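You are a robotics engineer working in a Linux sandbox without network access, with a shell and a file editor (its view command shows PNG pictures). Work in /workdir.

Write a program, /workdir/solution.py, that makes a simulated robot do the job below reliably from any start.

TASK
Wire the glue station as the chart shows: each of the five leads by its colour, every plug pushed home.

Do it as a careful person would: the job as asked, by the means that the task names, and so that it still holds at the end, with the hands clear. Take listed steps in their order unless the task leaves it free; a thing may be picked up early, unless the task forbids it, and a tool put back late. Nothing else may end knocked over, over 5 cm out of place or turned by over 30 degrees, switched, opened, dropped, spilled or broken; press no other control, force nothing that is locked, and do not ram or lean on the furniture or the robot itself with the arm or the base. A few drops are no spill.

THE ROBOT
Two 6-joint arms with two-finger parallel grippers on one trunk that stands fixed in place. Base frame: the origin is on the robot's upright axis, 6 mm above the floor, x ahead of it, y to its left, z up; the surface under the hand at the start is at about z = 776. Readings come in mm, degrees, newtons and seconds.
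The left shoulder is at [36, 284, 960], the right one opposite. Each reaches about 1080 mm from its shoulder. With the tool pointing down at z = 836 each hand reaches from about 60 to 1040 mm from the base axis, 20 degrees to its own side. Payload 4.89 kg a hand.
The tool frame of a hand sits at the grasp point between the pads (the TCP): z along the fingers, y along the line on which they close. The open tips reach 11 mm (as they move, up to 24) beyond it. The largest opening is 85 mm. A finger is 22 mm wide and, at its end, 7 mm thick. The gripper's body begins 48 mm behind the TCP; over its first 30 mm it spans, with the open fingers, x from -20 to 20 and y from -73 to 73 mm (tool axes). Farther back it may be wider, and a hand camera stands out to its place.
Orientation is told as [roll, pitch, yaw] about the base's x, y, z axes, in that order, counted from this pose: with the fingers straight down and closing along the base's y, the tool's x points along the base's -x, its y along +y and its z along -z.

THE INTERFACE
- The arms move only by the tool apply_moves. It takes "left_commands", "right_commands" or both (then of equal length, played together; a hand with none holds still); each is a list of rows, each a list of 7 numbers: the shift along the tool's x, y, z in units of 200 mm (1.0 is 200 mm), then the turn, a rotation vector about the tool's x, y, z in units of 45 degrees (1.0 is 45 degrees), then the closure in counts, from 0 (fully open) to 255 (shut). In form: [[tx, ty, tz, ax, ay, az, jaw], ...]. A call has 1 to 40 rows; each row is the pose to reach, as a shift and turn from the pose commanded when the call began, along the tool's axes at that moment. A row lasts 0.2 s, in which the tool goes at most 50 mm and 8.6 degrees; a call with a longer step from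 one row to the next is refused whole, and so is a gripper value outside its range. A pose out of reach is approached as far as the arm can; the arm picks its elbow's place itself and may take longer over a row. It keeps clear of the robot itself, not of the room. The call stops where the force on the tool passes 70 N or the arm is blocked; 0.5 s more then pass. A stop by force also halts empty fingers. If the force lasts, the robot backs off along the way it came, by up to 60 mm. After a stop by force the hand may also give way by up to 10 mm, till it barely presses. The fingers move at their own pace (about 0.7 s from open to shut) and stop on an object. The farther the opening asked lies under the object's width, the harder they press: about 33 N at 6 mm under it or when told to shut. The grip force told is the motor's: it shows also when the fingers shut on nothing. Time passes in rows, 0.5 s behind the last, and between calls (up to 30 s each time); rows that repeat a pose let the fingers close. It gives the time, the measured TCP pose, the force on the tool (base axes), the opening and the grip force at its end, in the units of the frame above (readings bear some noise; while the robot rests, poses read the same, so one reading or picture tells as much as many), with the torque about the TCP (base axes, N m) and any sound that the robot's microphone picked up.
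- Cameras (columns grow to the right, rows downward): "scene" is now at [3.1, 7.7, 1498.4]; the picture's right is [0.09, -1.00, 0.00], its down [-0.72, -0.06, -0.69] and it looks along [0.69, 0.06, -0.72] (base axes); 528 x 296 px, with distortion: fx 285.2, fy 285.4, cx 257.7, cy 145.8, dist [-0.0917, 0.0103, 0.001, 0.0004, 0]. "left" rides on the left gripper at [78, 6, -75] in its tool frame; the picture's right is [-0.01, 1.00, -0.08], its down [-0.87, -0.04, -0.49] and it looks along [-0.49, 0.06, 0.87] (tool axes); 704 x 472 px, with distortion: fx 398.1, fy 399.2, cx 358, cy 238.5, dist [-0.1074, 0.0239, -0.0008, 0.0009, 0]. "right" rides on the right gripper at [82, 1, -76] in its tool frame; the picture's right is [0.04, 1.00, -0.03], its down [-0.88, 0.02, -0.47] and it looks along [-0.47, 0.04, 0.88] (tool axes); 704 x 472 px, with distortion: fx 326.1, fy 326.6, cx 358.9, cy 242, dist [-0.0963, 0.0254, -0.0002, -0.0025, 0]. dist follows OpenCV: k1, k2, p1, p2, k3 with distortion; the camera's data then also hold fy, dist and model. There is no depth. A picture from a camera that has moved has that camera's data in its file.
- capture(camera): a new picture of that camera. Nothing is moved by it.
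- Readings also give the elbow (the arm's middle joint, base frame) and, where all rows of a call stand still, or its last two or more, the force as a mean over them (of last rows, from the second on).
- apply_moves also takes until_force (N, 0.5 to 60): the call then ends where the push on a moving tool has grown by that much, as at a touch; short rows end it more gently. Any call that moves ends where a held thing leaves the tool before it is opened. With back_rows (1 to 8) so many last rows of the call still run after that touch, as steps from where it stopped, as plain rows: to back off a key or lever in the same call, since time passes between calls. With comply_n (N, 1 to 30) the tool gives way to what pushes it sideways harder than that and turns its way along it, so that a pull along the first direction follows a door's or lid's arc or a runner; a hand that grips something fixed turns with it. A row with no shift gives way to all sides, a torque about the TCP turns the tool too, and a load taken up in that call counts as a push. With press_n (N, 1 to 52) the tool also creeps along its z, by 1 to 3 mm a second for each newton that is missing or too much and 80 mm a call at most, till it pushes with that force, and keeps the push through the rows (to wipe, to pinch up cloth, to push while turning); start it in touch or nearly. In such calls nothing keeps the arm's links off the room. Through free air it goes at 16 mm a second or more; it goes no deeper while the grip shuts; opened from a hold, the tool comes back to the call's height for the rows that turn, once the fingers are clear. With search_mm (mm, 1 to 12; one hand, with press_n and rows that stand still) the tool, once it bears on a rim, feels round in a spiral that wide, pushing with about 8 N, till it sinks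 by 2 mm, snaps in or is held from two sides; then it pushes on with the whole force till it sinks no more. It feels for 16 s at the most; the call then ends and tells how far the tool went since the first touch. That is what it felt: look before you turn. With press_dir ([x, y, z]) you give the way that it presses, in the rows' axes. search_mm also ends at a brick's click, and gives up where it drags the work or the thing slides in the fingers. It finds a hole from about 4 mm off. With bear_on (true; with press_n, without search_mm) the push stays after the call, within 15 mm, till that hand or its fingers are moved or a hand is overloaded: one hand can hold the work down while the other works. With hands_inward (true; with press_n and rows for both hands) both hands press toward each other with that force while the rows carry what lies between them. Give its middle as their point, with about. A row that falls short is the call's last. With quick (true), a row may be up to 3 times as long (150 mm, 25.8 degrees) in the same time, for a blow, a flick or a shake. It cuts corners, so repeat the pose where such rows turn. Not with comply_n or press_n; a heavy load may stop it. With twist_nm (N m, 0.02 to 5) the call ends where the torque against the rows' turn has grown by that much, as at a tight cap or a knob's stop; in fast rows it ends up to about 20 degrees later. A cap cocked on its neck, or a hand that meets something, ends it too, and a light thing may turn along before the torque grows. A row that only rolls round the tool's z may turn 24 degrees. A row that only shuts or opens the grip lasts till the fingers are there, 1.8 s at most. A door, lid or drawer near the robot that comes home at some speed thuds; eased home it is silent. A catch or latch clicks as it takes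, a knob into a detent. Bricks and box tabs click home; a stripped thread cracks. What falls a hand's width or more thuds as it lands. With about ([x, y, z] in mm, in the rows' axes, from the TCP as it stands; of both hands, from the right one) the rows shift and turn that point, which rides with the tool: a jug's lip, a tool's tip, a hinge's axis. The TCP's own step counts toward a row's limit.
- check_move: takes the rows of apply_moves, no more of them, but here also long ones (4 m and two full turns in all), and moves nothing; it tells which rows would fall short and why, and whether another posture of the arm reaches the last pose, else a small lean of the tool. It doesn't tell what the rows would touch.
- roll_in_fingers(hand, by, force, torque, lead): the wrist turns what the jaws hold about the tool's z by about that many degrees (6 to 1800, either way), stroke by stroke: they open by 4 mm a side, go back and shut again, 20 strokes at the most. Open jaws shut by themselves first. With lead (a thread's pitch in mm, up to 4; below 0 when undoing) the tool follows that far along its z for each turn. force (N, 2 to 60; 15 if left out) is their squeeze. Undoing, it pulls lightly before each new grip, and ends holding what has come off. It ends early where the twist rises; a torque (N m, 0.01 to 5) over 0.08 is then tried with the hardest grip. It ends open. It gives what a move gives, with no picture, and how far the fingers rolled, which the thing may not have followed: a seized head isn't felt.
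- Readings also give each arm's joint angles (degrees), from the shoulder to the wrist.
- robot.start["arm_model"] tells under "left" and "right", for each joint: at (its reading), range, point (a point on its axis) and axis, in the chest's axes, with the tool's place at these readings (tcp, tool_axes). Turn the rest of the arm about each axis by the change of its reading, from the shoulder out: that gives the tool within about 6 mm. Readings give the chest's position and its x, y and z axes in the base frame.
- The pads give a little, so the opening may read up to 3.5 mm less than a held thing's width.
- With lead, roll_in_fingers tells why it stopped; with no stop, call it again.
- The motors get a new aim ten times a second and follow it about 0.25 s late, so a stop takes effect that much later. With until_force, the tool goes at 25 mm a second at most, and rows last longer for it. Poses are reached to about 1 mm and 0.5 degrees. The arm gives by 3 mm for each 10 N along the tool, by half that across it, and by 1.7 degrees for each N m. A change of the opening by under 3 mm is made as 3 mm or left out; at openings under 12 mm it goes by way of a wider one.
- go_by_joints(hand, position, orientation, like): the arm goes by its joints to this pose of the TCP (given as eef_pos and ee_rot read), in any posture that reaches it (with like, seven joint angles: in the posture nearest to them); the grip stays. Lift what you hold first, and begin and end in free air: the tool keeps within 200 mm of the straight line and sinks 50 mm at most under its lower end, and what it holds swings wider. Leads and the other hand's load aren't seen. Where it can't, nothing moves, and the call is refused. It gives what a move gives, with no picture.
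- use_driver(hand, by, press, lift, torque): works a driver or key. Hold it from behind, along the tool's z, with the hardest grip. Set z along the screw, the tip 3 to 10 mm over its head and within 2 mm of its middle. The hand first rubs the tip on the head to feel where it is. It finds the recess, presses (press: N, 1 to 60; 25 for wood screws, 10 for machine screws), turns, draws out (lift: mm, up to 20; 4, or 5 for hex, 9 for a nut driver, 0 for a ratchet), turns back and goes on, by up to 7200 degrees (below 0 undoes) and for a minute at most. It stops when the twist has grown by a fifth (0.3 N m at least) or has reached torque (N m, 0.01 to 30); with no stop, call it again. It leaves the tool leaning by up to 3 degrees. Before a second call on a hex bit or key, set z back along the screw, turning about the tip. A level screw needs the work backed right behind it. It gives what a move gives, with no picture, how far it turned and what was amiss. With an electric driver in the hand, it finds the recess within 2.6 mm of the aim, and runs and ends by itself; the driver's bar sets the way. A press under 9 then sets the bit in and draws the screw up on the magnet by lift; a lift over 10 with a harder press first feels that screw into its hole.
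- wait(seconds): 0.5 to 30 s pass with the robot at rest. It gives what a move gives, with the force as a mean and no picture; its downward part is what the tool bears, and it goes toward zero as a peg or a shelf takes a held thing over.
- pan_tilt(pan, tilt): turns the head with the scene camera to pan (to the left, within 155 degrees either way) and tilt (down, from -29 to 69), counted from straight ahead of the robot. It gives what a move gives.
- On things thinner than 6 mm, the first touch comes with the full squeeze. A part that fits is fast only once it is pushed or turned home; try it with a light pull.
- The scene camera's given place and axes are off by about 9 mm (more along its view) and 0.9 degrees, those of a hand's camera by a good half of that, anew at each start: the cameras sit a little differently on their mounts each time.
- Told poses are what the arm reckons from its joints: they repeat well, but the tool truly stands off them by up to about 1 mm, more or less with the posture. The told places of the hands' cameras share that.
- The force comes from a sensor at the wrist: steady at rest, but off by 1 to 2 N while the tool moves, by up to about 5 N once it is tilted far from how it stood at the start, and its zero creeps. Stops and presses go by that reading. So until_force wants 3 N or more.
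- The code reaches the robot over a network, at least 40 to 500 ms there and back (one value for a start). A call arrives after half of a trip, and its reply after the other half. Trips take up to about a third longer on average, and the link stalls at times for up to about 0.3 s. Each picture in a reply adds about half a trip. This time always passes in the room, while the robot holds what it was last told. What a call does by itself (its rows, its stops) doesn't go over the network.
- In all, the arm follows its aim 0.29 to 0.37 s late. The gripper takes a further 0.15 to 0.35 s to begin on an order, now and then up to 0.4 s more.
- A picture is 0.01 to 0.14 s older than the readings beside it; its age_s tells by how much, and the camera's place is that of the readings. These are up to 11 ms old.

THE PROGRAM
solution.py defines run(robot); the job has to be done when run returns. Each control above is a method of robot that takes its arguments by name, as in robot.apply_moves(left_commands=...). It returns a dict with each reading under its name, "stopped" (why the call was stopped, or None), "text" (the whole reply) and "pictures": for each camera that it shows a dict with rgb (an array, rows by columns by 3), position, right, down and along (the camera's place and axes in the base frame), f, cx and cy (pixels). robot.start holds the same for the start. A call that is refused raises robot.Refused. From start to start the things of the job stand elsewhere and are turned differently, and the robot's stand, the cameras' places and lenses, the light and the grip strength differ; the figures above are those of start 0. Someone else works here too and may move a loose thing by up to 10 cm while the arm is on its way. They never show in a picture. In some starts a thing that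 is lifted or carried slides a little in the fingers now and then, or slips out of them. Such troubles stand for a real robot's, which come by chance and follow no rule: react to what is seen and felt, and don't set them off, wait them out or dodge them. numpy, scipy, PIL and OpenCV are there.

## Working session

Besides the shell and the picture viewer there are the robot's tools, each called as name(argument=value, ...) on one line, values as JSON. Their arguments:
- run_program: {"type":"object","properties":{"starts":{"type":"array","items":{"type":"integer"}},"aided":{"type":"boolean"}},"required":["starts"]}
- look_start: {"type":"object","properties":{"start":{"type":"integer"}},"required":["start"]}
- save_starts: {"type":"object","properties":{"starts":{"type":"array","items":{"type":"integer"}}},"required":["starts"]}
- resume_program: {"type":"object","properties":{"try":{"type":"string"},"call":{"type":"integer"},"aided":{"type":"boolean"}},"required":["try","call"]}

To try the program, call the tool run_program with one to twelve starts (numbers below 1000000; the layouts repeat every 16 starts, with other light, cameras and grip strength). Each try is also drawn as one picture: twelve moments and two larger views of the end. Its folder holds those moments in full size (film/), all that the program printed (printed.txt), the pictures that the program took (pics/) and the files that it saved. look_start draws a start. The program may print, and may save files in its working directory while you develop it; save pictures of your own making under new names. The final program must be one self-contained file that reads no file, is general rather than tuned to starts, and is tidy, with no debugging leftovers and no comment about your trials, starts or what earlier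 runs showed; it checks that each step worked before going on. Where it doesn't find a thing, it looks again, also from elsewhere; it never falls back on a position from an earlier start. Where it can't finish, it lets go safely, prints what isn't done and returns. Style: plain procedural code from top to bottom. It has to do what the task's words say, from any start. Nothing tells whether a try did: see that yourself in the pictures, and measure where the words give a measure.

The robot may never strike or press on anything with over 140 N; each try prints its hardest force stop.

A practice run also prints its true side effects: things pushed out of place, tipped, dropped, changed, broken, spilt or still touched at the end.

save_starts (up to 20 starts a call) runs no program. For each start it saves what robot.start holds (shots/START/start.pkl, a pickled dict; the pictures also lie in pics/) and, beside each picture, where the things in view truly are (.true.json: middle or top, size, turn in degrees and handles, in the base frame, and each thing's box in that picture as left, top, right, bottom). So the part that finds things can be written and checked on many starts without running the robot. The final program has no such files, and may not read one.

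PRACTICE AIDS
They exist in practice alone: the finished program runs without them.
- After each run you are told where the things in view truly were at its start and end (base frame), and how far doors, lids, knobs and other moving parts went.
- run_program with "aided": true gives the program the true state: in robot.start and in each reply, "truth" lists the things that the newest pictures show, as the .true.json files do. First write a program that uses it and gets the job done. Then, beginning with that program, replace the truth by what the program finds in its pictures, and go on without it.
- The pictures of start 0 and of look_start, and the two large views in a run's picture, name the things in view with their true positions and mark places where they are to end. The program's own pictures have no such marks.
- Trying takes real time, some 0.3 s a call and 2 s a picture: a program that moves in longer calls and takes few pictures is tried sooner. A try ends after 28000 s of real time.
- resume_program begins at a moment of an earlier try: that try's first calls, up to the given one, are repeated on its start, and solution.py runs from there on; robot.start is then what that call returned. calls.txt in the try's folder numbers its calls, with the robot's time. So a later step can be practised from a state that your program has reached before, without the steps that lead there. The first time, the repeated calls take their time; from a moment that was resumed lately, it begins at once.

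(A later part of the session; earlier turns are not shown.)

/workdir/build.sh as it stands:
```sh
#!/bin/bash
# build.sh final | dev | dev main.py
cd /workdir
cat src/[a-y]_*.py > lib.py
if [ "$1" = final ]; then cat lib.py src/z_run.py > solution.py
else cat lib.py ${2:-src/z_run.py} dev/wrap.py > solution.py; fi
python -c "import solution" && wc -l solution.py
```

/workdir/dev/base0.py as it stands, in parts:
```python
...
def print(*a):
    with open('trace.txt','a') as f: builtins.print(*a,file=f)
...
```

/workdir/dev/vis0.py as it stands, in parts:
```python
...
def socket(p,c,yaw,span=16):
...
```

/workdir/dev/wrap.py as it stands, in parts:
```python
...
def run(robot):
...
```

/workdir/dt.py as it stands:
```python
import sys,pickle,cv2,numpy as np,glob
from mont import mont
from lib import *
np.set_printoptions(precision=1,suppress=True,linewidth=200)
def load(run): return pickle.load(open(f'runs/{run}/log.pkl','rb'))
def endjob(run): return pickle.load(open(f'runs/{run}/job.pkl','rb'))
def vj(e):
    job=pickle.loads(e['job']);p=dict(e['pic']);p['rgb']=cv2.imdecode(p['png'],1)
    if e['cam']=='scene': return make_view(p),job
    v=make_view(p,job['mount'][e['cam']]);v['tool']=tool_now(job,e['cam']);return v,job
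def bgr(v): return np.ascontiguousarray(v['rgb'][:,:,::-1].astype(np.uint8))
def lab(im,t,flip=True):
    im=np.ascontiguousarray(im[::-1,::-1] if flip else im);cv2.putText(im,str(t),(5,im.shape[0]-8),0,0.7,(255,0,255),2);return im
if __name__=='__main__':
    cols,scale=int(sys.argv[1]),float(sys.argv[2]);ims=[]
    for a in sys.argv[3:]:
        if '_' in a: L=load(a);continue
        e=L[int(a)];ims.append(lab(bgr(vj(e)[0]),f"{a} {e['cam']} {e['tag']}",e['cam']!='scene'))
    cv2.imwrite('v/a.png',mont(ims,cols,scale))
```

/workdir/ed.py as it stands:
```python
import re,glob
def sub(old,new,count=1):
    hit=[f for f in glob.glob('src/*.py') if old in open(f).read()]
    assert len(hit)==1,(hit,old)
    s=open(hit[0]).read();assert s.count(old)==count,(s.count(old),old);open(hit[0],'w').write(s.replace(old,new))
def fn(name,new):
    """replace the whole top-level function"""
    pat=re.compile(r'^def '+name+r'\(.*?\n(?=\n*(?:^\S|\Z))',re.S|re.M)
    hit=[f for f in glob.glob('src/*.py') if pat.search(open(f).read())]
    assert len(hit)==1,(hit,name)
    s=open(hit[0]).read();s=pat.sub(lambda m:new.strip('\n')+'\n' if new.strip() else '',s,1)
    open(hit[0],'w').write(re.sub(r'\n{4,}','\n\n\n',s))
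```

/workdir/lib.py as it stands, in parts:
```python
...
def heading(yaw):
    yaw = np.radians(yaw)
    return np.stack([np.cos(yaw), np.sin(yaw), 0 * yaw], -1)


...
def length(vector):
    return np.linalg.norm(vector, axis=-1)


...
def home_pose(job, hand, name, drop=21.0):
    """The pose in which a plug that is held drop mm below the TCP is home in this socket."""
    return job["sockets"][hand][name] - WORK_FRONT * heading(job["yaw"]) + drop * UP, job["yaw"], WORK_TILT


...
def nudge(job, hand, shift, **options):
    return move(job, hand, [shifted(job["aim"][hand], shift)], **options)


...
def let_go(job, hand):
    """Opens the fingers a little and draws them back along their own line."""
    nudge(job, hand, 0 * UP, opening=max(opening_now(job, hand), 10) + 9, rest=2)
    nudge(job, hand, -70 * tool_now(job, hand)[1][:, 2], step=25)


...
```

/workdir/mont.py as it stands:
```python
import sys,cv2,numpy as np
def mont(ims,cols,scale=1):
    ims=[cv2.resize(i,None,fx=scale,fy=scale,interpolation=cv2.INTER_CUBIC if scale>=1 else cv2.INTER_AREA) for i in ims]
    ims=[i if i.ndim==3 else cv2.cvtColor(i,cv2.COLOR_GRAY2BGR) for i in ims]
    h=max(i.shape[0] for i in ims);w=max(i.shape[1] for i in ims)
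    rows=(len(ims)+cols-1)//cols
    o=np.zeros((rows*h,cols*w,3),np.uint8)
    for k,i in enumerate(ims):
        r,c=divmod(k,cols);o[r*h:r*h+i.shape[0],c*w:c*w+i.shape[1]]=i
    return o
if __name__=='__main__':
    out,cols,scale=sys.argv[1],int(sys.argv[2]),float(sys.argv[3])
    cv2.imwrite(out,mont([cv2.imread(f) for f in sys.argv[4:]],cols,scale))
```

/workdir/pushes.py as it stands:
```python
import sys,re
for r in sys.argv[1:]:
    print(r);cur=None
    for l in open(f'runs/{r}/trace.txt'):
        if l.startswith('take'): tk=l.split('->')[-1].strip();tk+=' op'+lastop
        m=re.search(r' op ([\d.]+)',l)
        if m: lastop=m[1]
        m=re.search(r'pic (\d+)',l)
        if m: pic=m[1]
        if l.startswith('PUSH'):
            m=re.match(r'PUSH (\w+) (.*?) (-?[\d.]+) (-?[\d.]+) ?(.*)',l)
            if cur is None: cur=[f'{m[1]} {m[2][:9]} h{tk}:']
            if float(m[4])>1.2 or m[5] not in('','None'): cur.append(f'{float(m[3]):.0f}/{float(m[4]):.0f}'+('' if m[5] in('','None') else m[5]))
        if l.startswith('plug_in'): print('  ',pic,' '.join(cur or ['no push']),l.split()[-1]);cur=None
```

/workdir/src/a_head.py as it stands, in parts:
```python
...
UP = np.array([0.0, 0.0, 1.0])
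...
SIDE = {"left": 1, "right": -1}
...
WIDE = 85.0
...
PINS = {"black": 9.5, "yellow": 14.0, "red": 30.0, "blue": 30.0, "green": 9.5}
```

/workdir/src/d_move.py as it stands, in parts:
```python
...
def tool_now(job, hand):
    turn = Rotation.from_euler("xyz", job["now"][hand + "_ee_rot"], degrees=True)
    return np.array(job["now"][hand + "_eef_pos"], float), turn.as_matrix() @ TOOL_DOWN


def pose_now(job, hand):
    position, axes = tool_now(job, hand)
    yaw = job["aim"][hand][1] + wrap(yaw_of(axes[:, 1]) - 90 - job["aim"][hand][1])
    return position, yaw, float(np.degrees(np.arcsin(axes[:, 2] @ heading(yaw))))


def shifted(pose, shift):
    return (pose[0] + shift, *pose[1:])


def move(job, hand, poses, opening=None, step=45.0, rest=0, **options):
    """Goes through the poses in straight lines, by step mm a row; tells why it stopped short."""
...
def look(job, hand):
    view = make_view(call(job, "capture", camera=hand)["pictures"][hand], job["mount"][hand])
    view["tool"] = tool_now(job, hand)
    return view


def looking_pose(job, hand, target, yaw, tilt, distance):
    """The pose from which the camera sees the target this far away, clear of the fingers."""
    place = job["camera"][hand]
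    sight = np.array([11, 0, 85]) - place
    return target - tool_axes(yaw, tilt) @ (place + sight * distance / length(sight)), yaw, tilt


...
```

View /workdir/runs/009_start9/film.png

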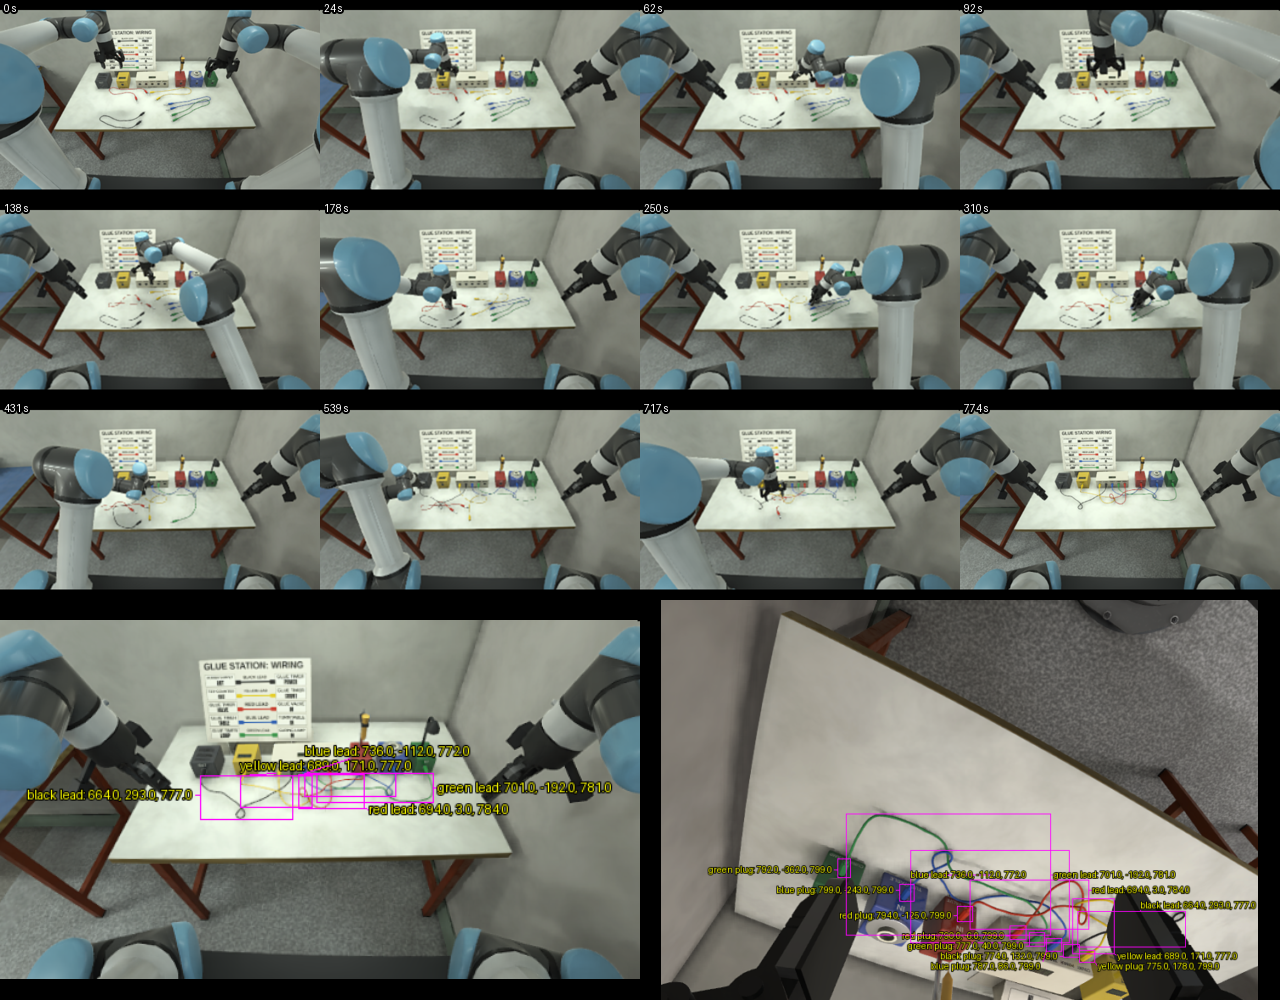

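```bash
cd /workdir
for s in 0 3 5 9; do echo == $s; grep -n "  #" runs/009_start$s/trace.txt | grep -v " pic " | grep -E "HEARD [^s]|[a-z]{3} [a-z]{2,} [a-z]{2,}.*$" | grep -v -E "take |feel_table" | grep -E "op [0-9.]+ +[A-Za-z]" | cut -c1-220; done
echo; grep -B12 -m1 "PUSH green LAMP 3.* 3[0-9]" runs/009_start5/trace.txt | grep "#" | cut -c1-140
echo; grep -B18 -m1 "PUSH yellow toy counter 3.* 3[0-9]\|PUSH yellow toy counter 4.* 3[0-9]" runs/009_start3/trace.txt | grep "#" | cut -c1-140
```

```text
== 0
88:  #77 t=114/105 lay_down right n=6 [701.2, -61.3, 807.6] [0.0, -30.3, -108.7] F [-1.0, -0.7, 1.9] op 12.8  stopped in row 6 (right hand): the force on the tool changed by as much as 
107:  #88 t=137/131 lay_down right n=6 [564.9, -41.9, 807.3] [-0.1, -15.2, -94.2] F [-0.6, -0.3, 0.2] op 12.8  stopped in row 6 (right hand): the force on the tool changed by as much as 
628:  #389 t=580/813 lay_down right n=6 [553.4, -220.6, 808.9] [0.1, 0.2, 86.0] F [0.4, 0.2, 1.3] op 12.8  stopped in row 6 (right hand): the force on the tool changed by as much as 
633:  #392 t=586/834 travel right n=14 [501.5, 17.2, 1152.0] [-0.1, -5.0, -3.8] F [-0.1, -0.1, -0.4] op 84.8 HEARD pop 
647:  #400 t=602/870 lay_down right n=6 [611.6, -21.9, 808.7] [0.0, 0.2, -124.0] F [0.8, -1.0, 1.8] op 13.6  stopped in row 6 (right hand): the force on the tool changed by as much as 
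666:  #411 t=625/928 lay_down right n=6 [536.3, -234.1, 805.4] [0.0, 0.2, 86.2] F [-0.7, -1.4, 1.5] op 12.8  stopped in row 6 (right hand): the force on the tool changed by as much as 
685:  #422 t=646/963 lay_down right n=6 [584.8, 40.1, 805.2] [-0.2, -0.3, 55.9] F [0.7, -1.2, 0.7] op 13.2  stopped in row 6 (right hand): the force on the tool changed by as much as 
744:  #458 t=711/1080 lay_down left n=6 [552.8, 62.1, 806.7] [-0.2, -30.3, 56.3] F [0.8, -0.3, 1.8] op 13.2  stopped in row 6 (left hand): the force on the tool changed by as much as w
765:  #471 t=737/1117 lay_down right n=6 [594.8, 178.2, 807.2] [0.0, -30.0, 85.8] F [0.8, -2.3, -0.3] op 12.8  stopped in row 6 (right hand): the force on the tool changed by as much as 
806:  #496 t=781/1184 lay_down left n=6 [523.8, 125.3, 806.6] [-0.4, -30.3, 41.3] F [0.1, -0.9, 2.3] op 12.8  stopped in row 6 (left hand): the force on the tool changed by as much as w
== 3
88:  #77 t=123/111 lay_down right n=6 [732.3, -126.6, 796.3] [0.0, 15.2, 86.5] F [-0.3, -0.7, 0.9] op 12.2  stopped in row 6 (right hand): the force on the tool changed by as much as 
108:  #89 t=149/135 lay_down left n=6 [737.0, 7.4, 796.2] [0.2, -15.0, -63.7] F [-0.1, -0.1, 2.0] op 12.2  stopped in row 6 (left hand): the force on the tool changed by as much as w
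128:  #101 t=174/160 lay_down right n=6 [734.1, -328.3, 792.9] [0.0, -0.1, 86.3] F [-0.1, -0.1, 1.1] op 12.2  stopped in row 6 (right hand): the force on the tool changed by as much as 
367:  #238 t=393/475 lay_down right n=6 [637.2, -202.2, 793.5] [0.2, 0.1, 56.6] F [-0.4, 0.2, 0.5] op 12.2  stopped in row 6 (right hand): the force on the tool changed by as much as 
407:  #262 t=434/536 lay_down right n=6 [707.7, -344.2, 794.3] [0.0, -30.2, 11.5] F [-1.3, 1.4, 2.6] op 12.2  stopped in row 6 (right hand): the force on the tool changed by as much as 
423:  #272 t=454/561 nudge left n=4 [678.9, -44.3, 792.8] [0.4, 0.0, -39.8] F [1.1, 1.3, -1.0] op 12.9  stopped in row 4 (left hand): the held thing left the tool; the commanded p
427:  #274 t=459/581 lay_down left n=6 [730.4, -178.2, 804.6] [0.1, 0.3, -34.2] F [-0.8, -1.7, -2.3] op 12.9  stopped in row 2 (left hand): the force on the tool changed by as much as w
447:  #286 t=483/614 lay_down right n=6 [725.9, -222.8, 793.0] [0.0, -0.1, -48.8] F [0.2, 0.0, 0.9] op 12.2  stopped in row 6 (right hand): the force on the tool changed by as much as 
562:  #353 t=593/844 lay_down right n=6 [568.8, -333.8, 793.4] [0.0, -0.2, 41.3] F [0.0, -0.1, 0.6] op 12.2  stopped in row 6 (right hand): the force on the tool changed by as much as 
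641:  #398 t=666/964 lay_down right n=6 [713.8, -176.5, 793.2] [-0.2, -0.2, 86.5] F [0.0, 0.5, 0.5] op 12.2  stopped in row 6 (right hand): the force on the tool changed by as much as 
749:  #460 t=766/1144 lay_down right n=6 [725.0, -188.6, 791.9] [-0.5, -30.7, 56.8] F [-0.4, 0.4, 0.5] op 12.2  stopped in row 6 (right hand): the force on the tool changed by as much as 
911:  #553 t=905/1354 lay_down right n=5 [595.0, -313.5, 794.8] [-0.1, -30.5, 41.7] F [0.2, 1.2, 1.2] op 12.2  stopped in row 5 (right hand): the force on the tool changed by as much as 
930:  #564 t=926/1393 lay_down right n=6 [723.0, -267.8, 793.1] [-0.1, 0.2, -63.7] F [-0.1, 0.5, 1.4] op 12.5  stopped in row 6 (right hand): the force on the tool changed by as much as 
== 5
90:  #78 t=150/117 nudge left n=4 [758.8, 36.4, 741.3] [0.0, -30.1, -21.4] F [-1.7, 2.2, 4.5] op 0.0  stopped in row 1 (left hand): the force on the tool passed its limit at 70 
110:  #90 t=179/159 lay_down left n=6 [576.6, -72.2, 736.7] [-0.3, -19.8, 19.9] F [-0.6, 0.9, 1.6] op 1.3  stopped in row 6 (left hand): the force on the tool changed by as much as w
130:  #102 t=209/196 lay_down right n=6 [642.6, -116.1, 732.2] [-0.2, 0.2, 94.5] F [0.2, -0.4, 1.4] op 13.3  stopped in row 6 (right hand): the force on the tool changed by as much as 
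405:  #261 t=520/617 lay_down right n=6 [663.7, -84.5, 732.5] [0.1, 0.0, 4.6] F [0.0, 0.3, 0.6] op 19.2  stopped in row 6 (right hand): the force on the tool changed by as much as 
424:  #272 t=546/654 lay_down right n=6 [673.3, -40.5, 733.4] [0.2, -0.2, -10.6] F [0.1, 0.0, 1.4] op 13.3  stopped in row 6 (right hand): the force on the tool changed by as much as 
901:  #547 t=1074/1404 carry right n=23 [770.3, -17.3, 770.8] [0.5, -31.8, 4.5] F [3.4, 1.0, -3.4] op 13.3  stopped in row 4 (right hand): the force on the tool passed its limit at 89
== 9
89:  #78 t=124/110 lay_down left n=6 [608.2, 88.6, 788.9] [0.0, -14.9, 77.3] F [0.0, 0.0, 1.3] op 13.1  stopped in row 6 (left hand): the force on the tool changed by as much as w
109:  #90 t=151/137 lay_down right n=6 [535.7, 74.4, 788.4] [0.0, -30.2, -88.2] F [0.1, 2.7, 0.9] op 13.1  stopped in row 6 (right hand): the force on the tool changed by as much as 
129:  #102 t=180/164 lay_down left n=6 [574.8, 214.0, 786.7] [0.2, 0.0, -87.9] F [0.1, -0.3, 0.1] op 13.1  stopped in row 6 (left hand): the force on the tool changed by as much as w
442:  #279 t=447/523 nudge left n=2 [767.6, 131.6, 820.5] [-0.1, -28.6, 2.2] F [-2.6, -0.5, 1.6] op 13.1  stopped in row 2 (left hand): the force on the tool passed its limit at 70 
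662:  #404 t=649/817 lay_down left n=6 [560.5, 161.6, 786.0] [0.0, 0.1, 77.4] F [0.1, 0.0, 0.7] op 13.1  stopped in row 6 (left hand): the force on the tool changed by as much as w


  #417 t=698/1019 nudge right n=2 [857.7, 83.4, 824.1] [-0.4, -29.8, -3.3] F [-5.3, 1.7, -1.4] op 12.5  
  #418 t=700/1020 nudge right n=2 [858.2, 83.4, 824.2] [-0.5, -29.7, -3.3] F [-9.2, 1.0, 0.1] op 12.5  
  #419 t=701/1022 nudge right n=2 [858.7, 83.5, 824.0] [-0.2, -29.9, -3.6] F [-13.5, -1.2, 1.1] op 12.5  
  #420 t=702/1025 nudge right n=2 [861.9, 83.3, 823.9] [-0.2, -30.0, -3.6] F [-10.0, -0.7, 0.4] op 12.5  
  #421 t=703/1027 nudge right n=2 [863.0, 83.2, 824.1] [-0.3, -29.9, -3.6] F [-14.9, -1.9, 1.4] op 12.5  
  #422 t=704/1029 nudge right n=2 [863.8, 83.3, 824.2] [-0.3, -29.7, -3.6] F [-18.2, -2.0, 1.9] op 12.5  
  #423 t=705/1031 nudge right n=2 [864.0, 83.1, 824.4] [0.2, -29.3, -3.8] F [-23.0, -3.0, 2.4] op 12.5  
  #424 t=706/1032 nudge right n=2 [864.8, 83.2, 824.4] [0.1, -29.1, -3.9] F [-25.7, -4.3, 3.5] op 12.5  
  #425 t=708/1034 nudge right n=2 [864.9, 83.3, 824.5] [0.0, -28.8, -3.8] F [-32.7, -5.9, 4.1] op 12.5  
```

```bash
cd /workdir && sed -n 85,92p runs/009_start5/trace.txt | cut -c1-330 | sed 's/{colour.*->/->/'; sed -n 893,903p runs/009_start5/trace.txt | cut -c1-170; echo; sed -n 620,634p runs/009_start0/trace.txt | sed 's/{colour.*->/->/'| cut -c1-170; grep -n "pic 7[2-6]" runs/009_start0/trace.txt; python dt.py 2 1 009_start0 72 74 009_start5 83 84
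```

```text
  #75 pic 32 left inspect_plug
inspect_plug (left, -> ({..}, {colour:red, middle:[775.1  25.8 710.2], yaw:-61.56, score:1.
choose_grip (left, {..}, -> {cost:24.05, kind:body, point:[771.8  32.  703.9], yaw:-21.56, tilt:30, opening:43.43, back:7, flip:0, pose:([760.6  36.4 728.5], -21.56, 30)}
  #76 t=145/113 travel left n=10 [760.3, 36.3, 744.7] [0.0, -29.8, -21.8] F [-1.5, 2.5, -0.7] op 43.2  
  #77 t=147/114 take left n=5 [760.4, 36.6, 732.9] [0.0, -29.8, -21.4] F [-1.4, 2.7, -0.4] op 43.2  
  #78 t=150/117 nudge left n=4 [758.8, 36.4, 741.3] [0.0, -30.1, -21.4] F [-1.7, 2.2, 4.5] op 0.0  stopped in row 1 (left hand): the force on the tool passed its limit at 70 
  #79 t=152/121 nudge left n=3 [758.5, 36.9, 740.0] [0.0, -29.9, -21.3] F [-0.7, 2.4, -1.4] op 18.7  
  #80 t=153/123 nudge left n=3 [725.7, 49.7, 800.5] [0.0, -29.9, -21.3] F [-1.0, 1.9, -1.2] op 18.7  
  #543 t=1068/1395 nudge right n=2 [772.6, -16.4, 767.4] [-0.3, -28.8, 4.4] F [-29.9, -7.9, 6.9] op 13.3  
PUSH green LAMP 1.4 29.6 
  #544 t=1070/1396 nudge right n=2 [772.7, -16.4, 767.4] [-0.3, -28.6, 4.5] F [-32.8, -7.7, 7.2] op 13.3  
PUSH green LAMP 1.3 32.5 
  #545 pic 96 right plug_in
  #546 t=1072/1401 plug_in right n=3 [771.7, -16.9, 765.4] [0.5, -32.5, 4.4] F [31.0, 6.0, -2.0] op 13.3  
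plug_in (right, green, LAMP, 27.44) -> False
free_spot (right, {..}, {colour:green, middle:[536.7 -95.4 710.3], yaw:111.68, score:1.39, front:[531.5 -82.4 710.3]}, {cost:0.00, kind:work, point:[536.  -94.9 704. ], y
  #547 t=1074/1404 carry right n=23 [770.3, -17.3, 770.8] [0.5, -31.8, 4.5] F [3.4, 1.0, -3.4] op 13.3  stopped in row 4 (right hand): the force on the tool passed its li
  #548 t=1076/1407 nudge right n=3 [769.4, -18.2, 772.3] [0.0, -31.8, 4.8] F [-0.3, 0.2, 0.8] op 22.4  
  #549 t=1078/1408 nudge right n=3 [732.3, -21.0, 831.5] [0.0, -31.8, 4.8] F [-0.5, 0.2, 1.0] op 22.4  

inspect_plug (right, -> ({..}, {colour:blue, middle:[ 655.8 -122.6  782.4], yaw:85.05, score:1.23, front:[ 656.7 -111.8  782.4]})
choose_grip (right, {..}, -> {cost:16.28, kind:body, point:[ 656.4 -115.7  776.1], yaw:85.05, tilt:0, opening:21.00, back:-7, flip:0, pose:([ 656.4 -115.7  800.4], 85.05,
  #385 t=572/771 travel right n=4 [656.9, -115.8, 816.8] [-0.2, -0.1, 85.1] F [0.0, -1.4, 0.8] op 21.2  
  #386 t=574/775 take right n=5 [657.2, -116.0, 805.1] [-0.2, -0.2, 85.1] F [-0.6, -1.9, 0.4] op 21.2  
  #387 t=575/778 nudge right n=4 [657.2, -116.0, 805.1] [-0.3, -0.2, 85.1] F [-0.4, -1.6, 0.7] op 12.8  
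take (right, {cost:16.28, kind:body, point:[ 656.4 -115.7  776.1], yaw:85.05, tilt:0, opening:21.00, back:-7, flip:0, pose:([ 656.4 -115.7  800.4], 85.05, 0)}) -> 29.06
free_spot (right, {..}, -> ([ 552.2 -221.1  800.6], 86.06, 0)
  #388 t=579/801 carry right n=14 [551.9, -220.6, 819.3] [0.1, 0.2, 86.0] F [0.7, -0.5, 0.7] op 12.8  
  #389 t=580/813 lay_down right n=6 [553.4, -220.6, 808.9] [0.1, 0.2, 86.0] F [0.4, 0.2, 1.3] op 12.8  stopped in row 6 (right hand): the force on the tool changed by as 
  #390 t=582/820 nudge right n=3 [552.6, -220.8, 808.3] [0.1, 0.2, 86.0] F [0.4, -1.4, -0.6] op 21.6  
  #391 t=583/827 nudge right n=3 [552.8, -220.3, 878.6] [0.0, 0.2, 85.9] F [0.5, -0.1, -0.4] op 21.6  
lay_down (right, ([ 552.2 -221.1  800.6], 86.06, 0)) -> None
work_on ({..}, -> False
  #392 t=586/834 travel right n=14 [501.5, 17.2, 1152.0] [-0.1, -5.0, -3.8] F [-0.1, -0.1, -0.4] op 84.8 HEARD pop 
  #393 pic 74 right overview
615:  #382 pic 72 right overview
619:  #384 pic 73 right inspect_plug
634:  #393 pic 74 right overview
638:  #395 pic 75 right inspect_plug
653:  #404 pic 76 right overview
```

View /workdir/v/a.png

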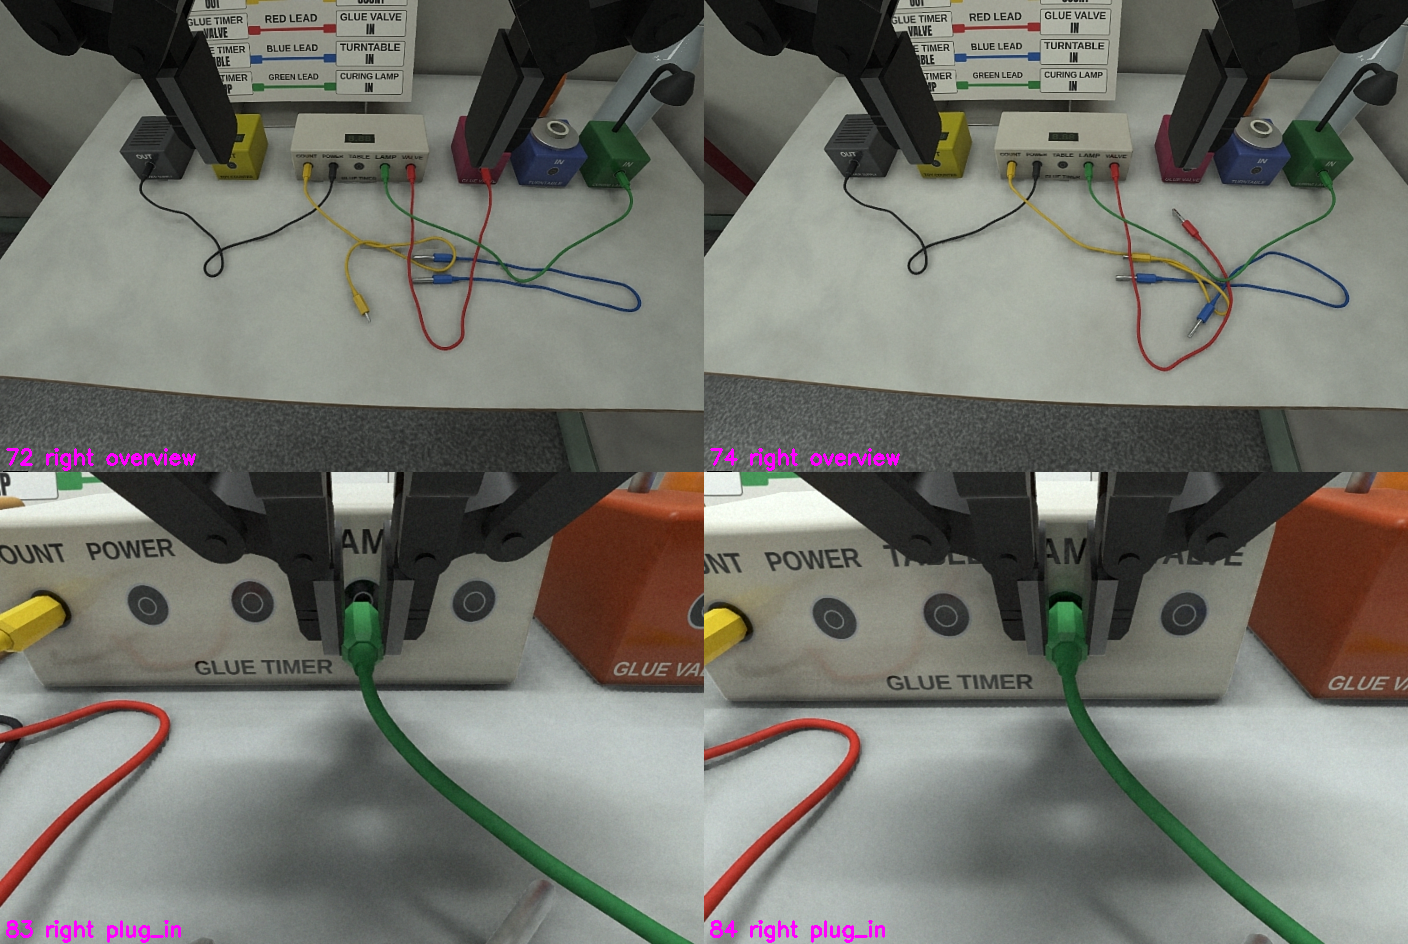

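```bash
cd /workdir && cat > held.py <<'E'
from dt import *
def held(e):
    v,job=vj(e);h=e['cam'];tcp=tool_now(job,h)[0]
    P=[x for x in e['truth'] or [] if x['name'].endswith('plug')]
    if not P: return None
    x=min(P,key=lambda x:length(np.array(x['centre'])-tcp-heading(job['yaw'])*15+20*UP))
    n=min(job['sockets'][h],key=lambda n:length(job['sockets'][h][n]-tcp));d=np.array(x['centre'])-job['sockets'][h][n]
    c=x['name'].split()[0];fr=(np.array(x['centre'])-tcp)@heading(job['yaw'])+x['size'][2]*(0.5-PINS[c]/(PINS[c]+41))
    return f"{h[0]} {c} {n[:7]} tilt{x['tilt']} lat{d@heading(job['yaw']+90):.1f} z{d[2]:.1f} fr{fr:.1f}"
if __name__=='__main__':
  for r in sys.argv[1:]:
    L=load(r);print(r)
    for i,e in enumerate(L):
        if e['tag']=='plug_in' and L[i-1]['tag']!='plug_in': print('  ',i,held(e),'|',' '.join((held(L[i+1]) or '').split()[-4:]))
E
python held.py 009_start{0,3,5}; python dt.py 3 0.7 009_start0 84 90 70 009_start5 43 47 67
```

```text
009_start0
   36 l red VALVE tilt90 lat-0.7 z-0.1 fr26.6 | tilt90 lat0.1 z-0.1 fr25.8
   40 l red glue va tilt92 lat-0.2 z0.3 fr25.6 | tilt90 lat-0.4 z-0.7 fr22.9
   44 l black POWER tilt90 lat-0.9 z0.1 fr24.3 | tilt90 lat0.4 z-0.9 fr23.1
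   48 l black power s tilt90 lat0.4 z-0.7 fr24.3 | tilt90 lat-0.4 z-0.7 fr22.1
   62 r green LAMP tilt90 lat-0.7 z-0.5 fr26.1 | tilt90 lat-0.6 z-1.5 fr21.6
   66 r green curing  tilt90 lat-0.1 z-1.2 fr26.5 | tilt90 lat-0.0 z-1.2 fr24.3
   70 r yellow COUNT tilt90 lat0.2 z-0.9 fr26.7 | tilt90 lat-0.3 z-1.9 fr24.8
   84 l yellow toy cou tilt79 lat0.5 z1.2 fr23.9 | tilt78 lat-0.9 z1.2 fr24.0
   90 l yellow toy cou tilt70 lat-0.3 z4.2 fr26.4 | tilt69 lat0.2 z4.2 fr25.9
009_start3
   38 r red VALVE tilt90 lat0.2 z-1.2 fr29.1 | tilt90 lat0.7 z-0.2 fr28.3
   42 r blue TABLE tilt90 lat0.5 z-0.3 fr28.3 | tilt90 lat0.2 z0.7 fr27.6
   46 r red VALVE tilt90 lat0.2 z-0.2 fr28.5 | tilt90 lat0.4 z-0.2 fr28.8
   50 r yellow COUNT tilt90 lat0.4 z-0.4 fr26.5 | tilt89 lat0.6 z0.6 fr26.0
   56 r blue TABLE tilt85 lat0.5 z-0.3 fr28.2 | tilt84 lat0.9 z0.7 fr27.1
   64 r red VALVE tilt90 lat0.1 z-0.2 fr27.1 | tilt90 lat0.7 z0.8 fr26.8
   68 r black POWER tilt90 lat-0.1 z-0.4 fr27.0 | tilt89 lat0.3 z-0.4 fr26.8
   74 r blue turntab tilt89 lat1.1 z-1.2 fr26.9 | tilt90 lat-0.2 z0.8 fr26.8
   80 r yellow toy cou tilt90 lat0.2 z-0.6 fr25.6 | tilt89 lat1.3 z0.4 fr25.6
   84 r yellow toy cou tilt90 lat0.2 z-0.6 fr25.9 | tilt89 lat0.3 z0.4 fr25.7
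   88 r yellow toy cou tilt90 lat0.3 z-0.6 fr27.1 | tilt89 lat0.6 z0.4 fr26.5
   92 r blue turntab tilt90 lat0.1 z-0.2 fr26.8 | tilt90 lat-0.1 z0.8 fr27.1
   96 r green LAMP tilt85 lat-0.5 z0.7 fr26.4 | tilt84 lat0.2 z2.7 fr25.4
009_start5
   39 r blue TABLE tilt90 lat0.2 z0.3 fr27.9 | tilt89 lat0.0 z0.3 fr27.0
   43 r blue turntab tilt84 lat-0.1 z-0.6 fr26.5 | tilt83 lat0.1 z2.4 fr25.7
   47 r blue turntab tilt84 lat-0.1 z0.4 fr26.4 | tilt83 lat0.1 z0.4 fr25.8
   51 r yellow COUNT tilt90 lat-0.7 z0.0 fr26.3 | tilt89 lat-0.1 z0.0 fr26.0
   55 r yellow COUNT tilt90 lat-0.7 z0.0 fr26.1 | tilt89 lat0.6 z0.0 fr24.8
   63 r yellow toy cou tilt81 lat-0.3 z2.3 fr26.0 | tilt81 lat0.7 z3.3 fr26.1
   67 r blue turntab tilt90 lat-0.1 z-0.6 fr26.4 | tilt90 lat-0.3 z0.4 fr25.9
   71 r yellow toy cou tilt76 lat-0.2 z3.3 fr24.9 | tilt76 lat-0.0 z5.3 fr25.3
   75 l red VALVE tilt90 lat1.1 z0.4 fr25.5 | tilt89 lat-0.2 z0.4 fr25.3
   79 l red VALVE tilt90 lat1.1 z0.4 fr25.5 | tilt90 lat-0.3 z0.4 fr26.0
   83 r green LAMP tilt90 lat0.8 z-0.7 fr26.0 | tilt89 lat-0.2 z0.3 fr25.5
   87 r yellow toy cou tilt70 lat-0.2 z2.3 fr25.0 | tilt69 lat1.0 z2.3 fr24.3
   91 r blue turntab tilt90 lat0.0 z-0.6 fr25.5 | tilt89 lat-0.3 z0.4 fr25.7
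   95 r green LAMP tilt90 lat0.8 z-0.7 fr26.1 | tilt89 lat-0.4 z0.3 fr26.3
```

View /workdir/v/a.png

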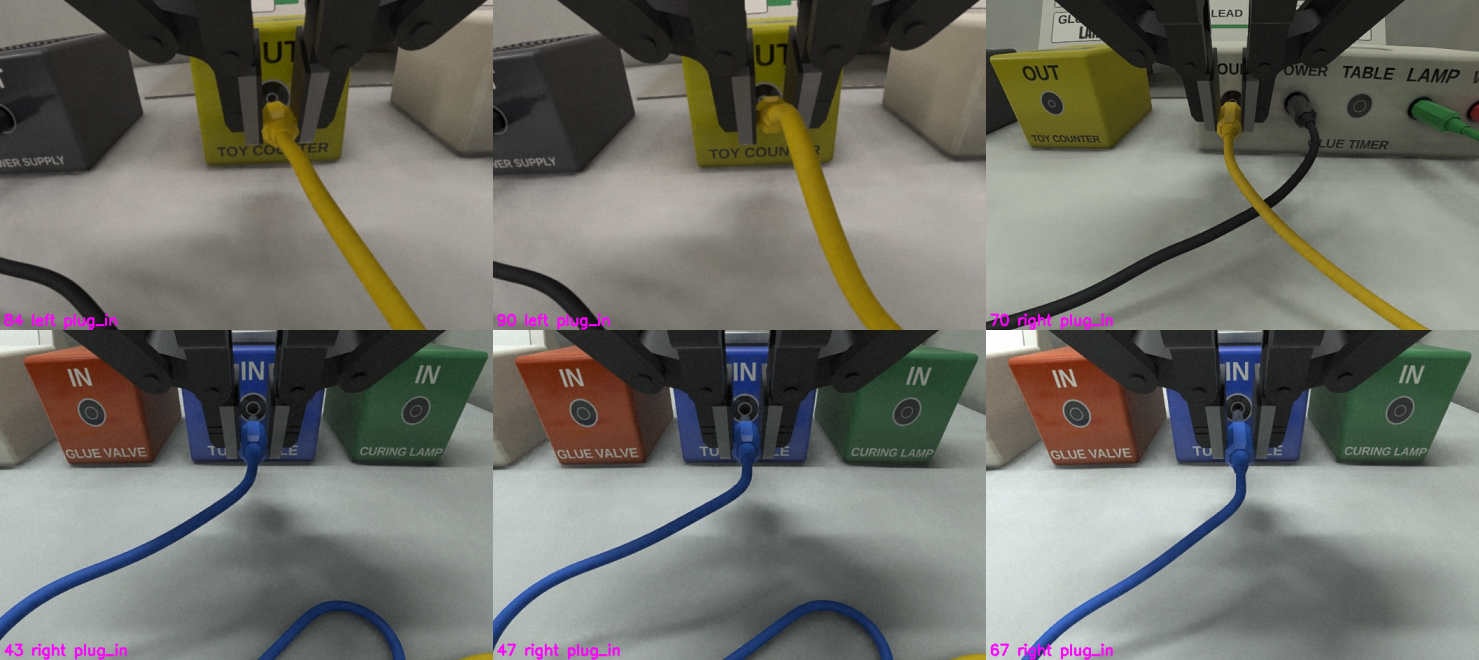

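```bash
cd /workdir
python - <<'E'
from ed import *
fn('plug_in','''
def push(job, hand, pose, force):
    """Creeps towards a pose until the force is reached; tells whether the plug snapped home."""
    heard = len(job["sounds"])
    move(job, hand, [pose], step=1.8, until_force=force)
    return any("snap" in sound for sound in job["sounds"][heard:])


def sticks(job, hand):
    """Whether the held plug resists a light pull, so that its pin is in the socket."""
    return bool(nudge(job, hand, -5 * heading(job["yaw"]), step=0.8, until_force=4))


def push_shoulder(job, hand, name, short):
    """Pushes a plug that is short of home from behind, with the fingers on both sides of its cable."""
    ahead, start = heading(job["yaw"]), home_pose(job, hand, name, 14.7)
    nudge(job, hand, 0 * UP, opening=22, rest=2)
    move(job, hand, [shifted(start, -(short + 32) * ahead)], step=8)
    nudge(job, hand, 0 * UP, opening=8, rest=2)
    return any(push(job, hand, start, force) for force in (42, 56))


def plug_in(job, hand, colour, name, drop):
    """Pushes the held plug into a socket and lets go; tells whether it went in."""
    ahead, aside = heading(job["yaw"]), heading(job["yaw"] + 90)
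    home = home_pose(job, hand, name, drop)
    clear = -(1.15 * PINS[colour] + 5) * ahead
    if not carry(job, hand, shifted(home, clear - 6 * ahead)):
        return False
    for up, left in ((0.7, 0), (3.5, 0), (-2, 0), (6, 0), (0.7, 2.7), (0.7, -2.7), (-4.5, 0)):
        aim = shifted(home, up * UP + left * aside)
        move(job, hand, [shifted(aim, clear)], rest=1)
        look(job, hand)
        snapped = push(job, hand, shifted(aim, 9 * ahead), 16)
        look(job, hand)
        if snapped or sticks(job, hand):
            snapped = snapped or push(job, hand, shifted(aim, 11 * ahead), 24)
            short = max((home[0] - tool_now(job, hand)[0]) @ ahead, 0)
            snapped = snapped or push_shoulder(job, hand, name, short)
            look(job, hand)
            let_go(job, hand)
            return True
        move(job, hand, [shifted(aim, clear)], step=8)
    return False
''')
E
cat > mkres.py <<'E'
import sys,pickle,base64,zlib
# mkres.py body.py RUN:pic ...
S={}
for a in sys.argv[2:]:
    r,i=a.split(':');e=pickle.load(open(f'runs/{r}/log.pkl','rb'))[int(i)];j=pickle.loads(e['job']);S[j['now']['time_s']]=e['job'];print(a,'call',e['call'],j['now']['time_s'])
open('dev/m2.py','w').write(f'''
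import pickle,base64,zlib
def resume(robot):
    S=pickle.loads(zlib.decompress(base64.b64decode({base64.b64encode(zlib.compress(pickle.dumps(S)))!r})))
    job=pickle.loads(S[min(S,key=lambda t:abs(t-robot.start['time_s']))]);job['robot']=robot;job['now'].update(robot.start)
    for h in SIDE:
        if length(job['aim'][h][0]-tool_now(job,h)[0])>2: job['aim'][h]=pose_now(job,h)
    return job
'''+open('src/z_run.py').read()+open(sys.argv[1]).read())
E
cat > dev/b.py <<'E'

def run(robot):
    job=resume(robot)
    if robot.start['time_s']<400:
        global carry
        carry=lambda *a: True
        plug_in(job,'right','blue','TABLE',27.44-13.3/2)
        look(job,'right')
    else:
        p=job['aim']['right'][0]
        look(job,'right')
        move(job,'left',[looking_pose(job,'left',p-50*UP,-80,25,330)],WIDE,rest=1);look(job,'left')
        nudge(job,'right',10*UP,opening=WIDE,rest=2);look(job,'left')
        nudge(job,'right',60*UP);look(job,'left')
E
python mkres.py dev/b.py 009_start5:39 009_start0:73 && bash build.sh dev dev/m2.py
```

```text
009_start5:39 call 115 237.8
009_start0:73 call 384 569.3
1120 solution.py
```

resume_program(try="009_start5", call=115, aided=true)

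```text
start 5: the program ran to its end; ended at 269 s after 15 calls; force stops 1, the hardest at 70 N; side effects: none; picture: runs/010_start5/film.png
truly, at the start (base frame, mm): black lead middle [619.0, 149.0, 708.0]; black plug middle [514.0, 76.0, 711.0], turned 179.0 degrees; black plug middle [566.0, -12.0, 711.0], turned 8.0 degrees; yellow lead middle [752.0, -289.0, 706.0]; yellow plug middle [736.0, -120.0, 711.0], turned -133.0 degrees; yellow plug middle [730.0, -205.0, 711.0], turned -115.0 degrees; red lead middle [700.0, 175.0, 707.0]; red plug middle [658.0, 36.0, 711.0], turned -142.0 degrees; red plug middle [779.0, 20.0, 711.0], turned -128.0 degrees; blue lead middle [646.0, -256.0, 707.0]; blue plug middle [590.0, -93.0, 711.0], turned -153.0 degrees; blue plug middle [699.0, -105.0, 711.0], turned 0.0 degrees; green lead middle [566.0, -300.0, 707.0]; green plug middle [519.0, -184.0, 711.0], turned -30.0 degrees; green plug middle [544.0, -146.0, 711.0], turned 43.0 degrees; bench cleaner bottle trigger middle [1014.0, -286.0, 878.0], turned to -0.0 degrees (shut 0.0, open 20.0)
truly, at the end (base frame, mm): black lead middle [651.0, 110.0, 709.0]; black plug middle [511.0, 71.0, 711.0], turned 141.0 degrees; black plug middle [565.0, -12.0, 711.0], turned 179.0 degrees; yellow lead middle [640.0, -286.0, 709.0]; yellow plug middle [634.0, -117.0, 711.0], turned -14.0 degrees; yellow plug middle [659.0, -178.0, 711.0], turned 146.0 degrees; red lead middle [645.0, 42.0, 711.0]; red plug middle [660.0, 38.0, 711.0], turned 56.0 degrees; red plug middle [665.0, -41.0, 711.0], turned -80.0 degrees; blue lead middle [673.0, -128.0, 713.0]; blue plug middle [590.0, -85.0, 711.0], turned -21.0 degrees; blue plug middle [781.0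, 30.0, 745.0], turned 26.0 degrees; green lead middle [565.0, -301.0, 707.0]; green plug middle [519.0, -184.0, 711.0], turned -32.0 degrees; green plug middle [544.0, -146.0, 711.0], turned 57.0 degrees; wiring chart middle [1018.0, 161.0, 858.0], turned -86.0 degrees
truly, parts that move: bench cleaner bottle trigger turns from 0 (shut) to 20 (open) degrees: -0 at the start, -0 to -0 on the way, -0 at the end
```

resume_program(try="009_start0", call=391, aided=true)

```text
start 0: the program ran to its end; ended at 590 s after 7 calls; force stops 0; side effects: none; picture: runs/011_start0/film.png
truly, at the start (base frame, mm): black lead middle [601.0, 361.0, 779.0]; black plug middle [627.0, 226.0, 783.0], turned -30.0 degrees; black plug middle [694.0, 217.0, 782.0], turned 70.0 degrees; yellow lead middle [779.0, -284.0, 779.0]; yellow plug middle [750.0, -138.0, 782.0], turned 44.0 degrees; yellow plug middle [787.0, -118.0, 782.0], turned 26.0 degrees; red lead middle [604.0, 164.0, 779.0]; red plug middle [638.0, -11.0, 782.0], turned 7.0 degrees; red plug middle [700.0, 28.0, 782.0], turned -19.0 degrees; blue lead middle [615.0, -285.0, 779.0]; blue plug middle [610.0, -107.0, 782.0], turned -156.0 degrees; blue plug middle [644.0, -133.0, 782.0], turned -60.0 degrees; green lead middle [520.0, -127.0, 779.0]; green plug middle [498.0, 34.0, 782.0], turned 152.0 degrees; green plug middle [537.0, 24.0, 782.0], turned -32.0 degrees; bench cleaner bottle trigger middle [1002.0, -412.0, 966.0], turned to -0.0 degrees (shut 0.0, open 20.0)
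truly, at the end (base frame, mm): black lead middle [720.0, 215.0, 794.0]; black plug middle [835.0, 379.0, 816.0], turned 153.0 degrees; yellow lead middle [659.0, -102.0, 789.0]; yellow plug middle [654.0, -116.0, 783.0], turned -15.0 degrees; red lead middle [636.0, -171.0, 797.0]; red plug middle [793.0, -222.0, 817.0], turned -68.0 degrees; red plug middle [813.0, -95.0, 816.0], turned -13.0 degrees; blue lead middle [608.0, -302.0, 779.0]; blue plug middle [620.0, -110.0, 782.0], turned 132.0 degrees; blue plug middle [554.0, -188.0, 783.0], turned -44.0 degrees; green lead middle [685.0, -248.0, 813.0]; green plug middle [777.0, -464.0, 816.0], turned 17.0 degrees; green plug middle [805.0, -50.0, 816.0], turned 57.0 degrees
truly, parts that move: bench cleaner bottle trigger turns from 0 (shut) to 20 (open) degrees: -0 at the start, -0 to -0 on the way, -0 at the end
```

```bash
cd /workdir && cut -c1-150 runs/010_start5/trace.txt | grep -v " pic "; python dt.py 3 0.75 010_start5 2 3 011_start0 0 1 2 3
```

```text
  #1 t=240/201 plug_in right n=2 [730.8, 25.8, 767.5] [0.3, -30.0, 4.6] F [-0.1, -0.1, 1.0] op 13.3  
  #3 t=246/212 push right n=28 [758.6, 28.2, 767.2] [-0.6, -29.4, 4.8] F [0.1, -0.2, -0.1] op 13.3  stopped in row 20 (right hand): the force on the t
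push (right, ([779.5  29.9 767.2], 4.55, 30.00), 16) -> False
  #5 t=248/215 nudge right n=7 [758.2, 27.8, 766.3] [0.2, -30.3, 4.4] F [-0.7, 0.3, 1.6] op 13.3  stopped in row 4 (right hand): the force on the tool
  #6 t=250/218 push right n=14 [759.4, 28.2, 767.0] [0.2, -29.5, 4.2] F [-1.0, -1.0, 0.5] op 13.3  stopped in row 7 (right hand): the force on the too
push (right, ([781.5  30.1 767.2], 4.55, 30.00), 24) -> False
  #7 t=252/220 nudge right n=3 [759.5, 29.1, 767.9] [0.1, -30.0, 4.7] F [-0.3, -0.1, 1.4] op 21.6  
  #8 t=254/221 push_shoulder right n=5 [727.3, 25.7, 760.5] [0.1, -30.0, 4.7] F [0.0, 0.4, 1.6] op 21.6  
  #9 t=256/225 nudge right n=3 [727.3, 25.7, 760.5] [-0.1, -30.4, 4.8] F [0.1, 0.1, 1.3] op 7.3  
  #10 t=260/232 push right n=25 [736.1, 27.1, 760.3] [0.1, -28.9, 4.5] F [-5.0, -0.7, 2.3] op 8.1  stopped in row 15 (right hand): the force on the to
push (right, ([770.5  29.2 760.4], 4.55, 30.00), 42) -> False
  #11 t=264/236 push right n=20 [736.4, 27.2, 760.5] [-0.6, -27.9, 4.7] F [-5.8, -1.5, 3.8] op 7.5  stopped in row 13 (right hand): the force on the t
push (right, ([770.5  29.2 760.4], 4.55, 30.00), 56) -> False
  #13 t=266/240 nudge right n=3 [737.2, 27.8, 759.0] [0.0, -28.3, 4.5] F [-0.3, 0.3, 1.3] op 18.5  
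  #14 t=268/241 nudge right n=3 [704.6, 24.9, 820.5] [0.0, -28.4, 4.5] F [0.1, 0.3, 1.0] op 18.5  
plug_in (right, blue, TABLE, 20.79) -> True
```

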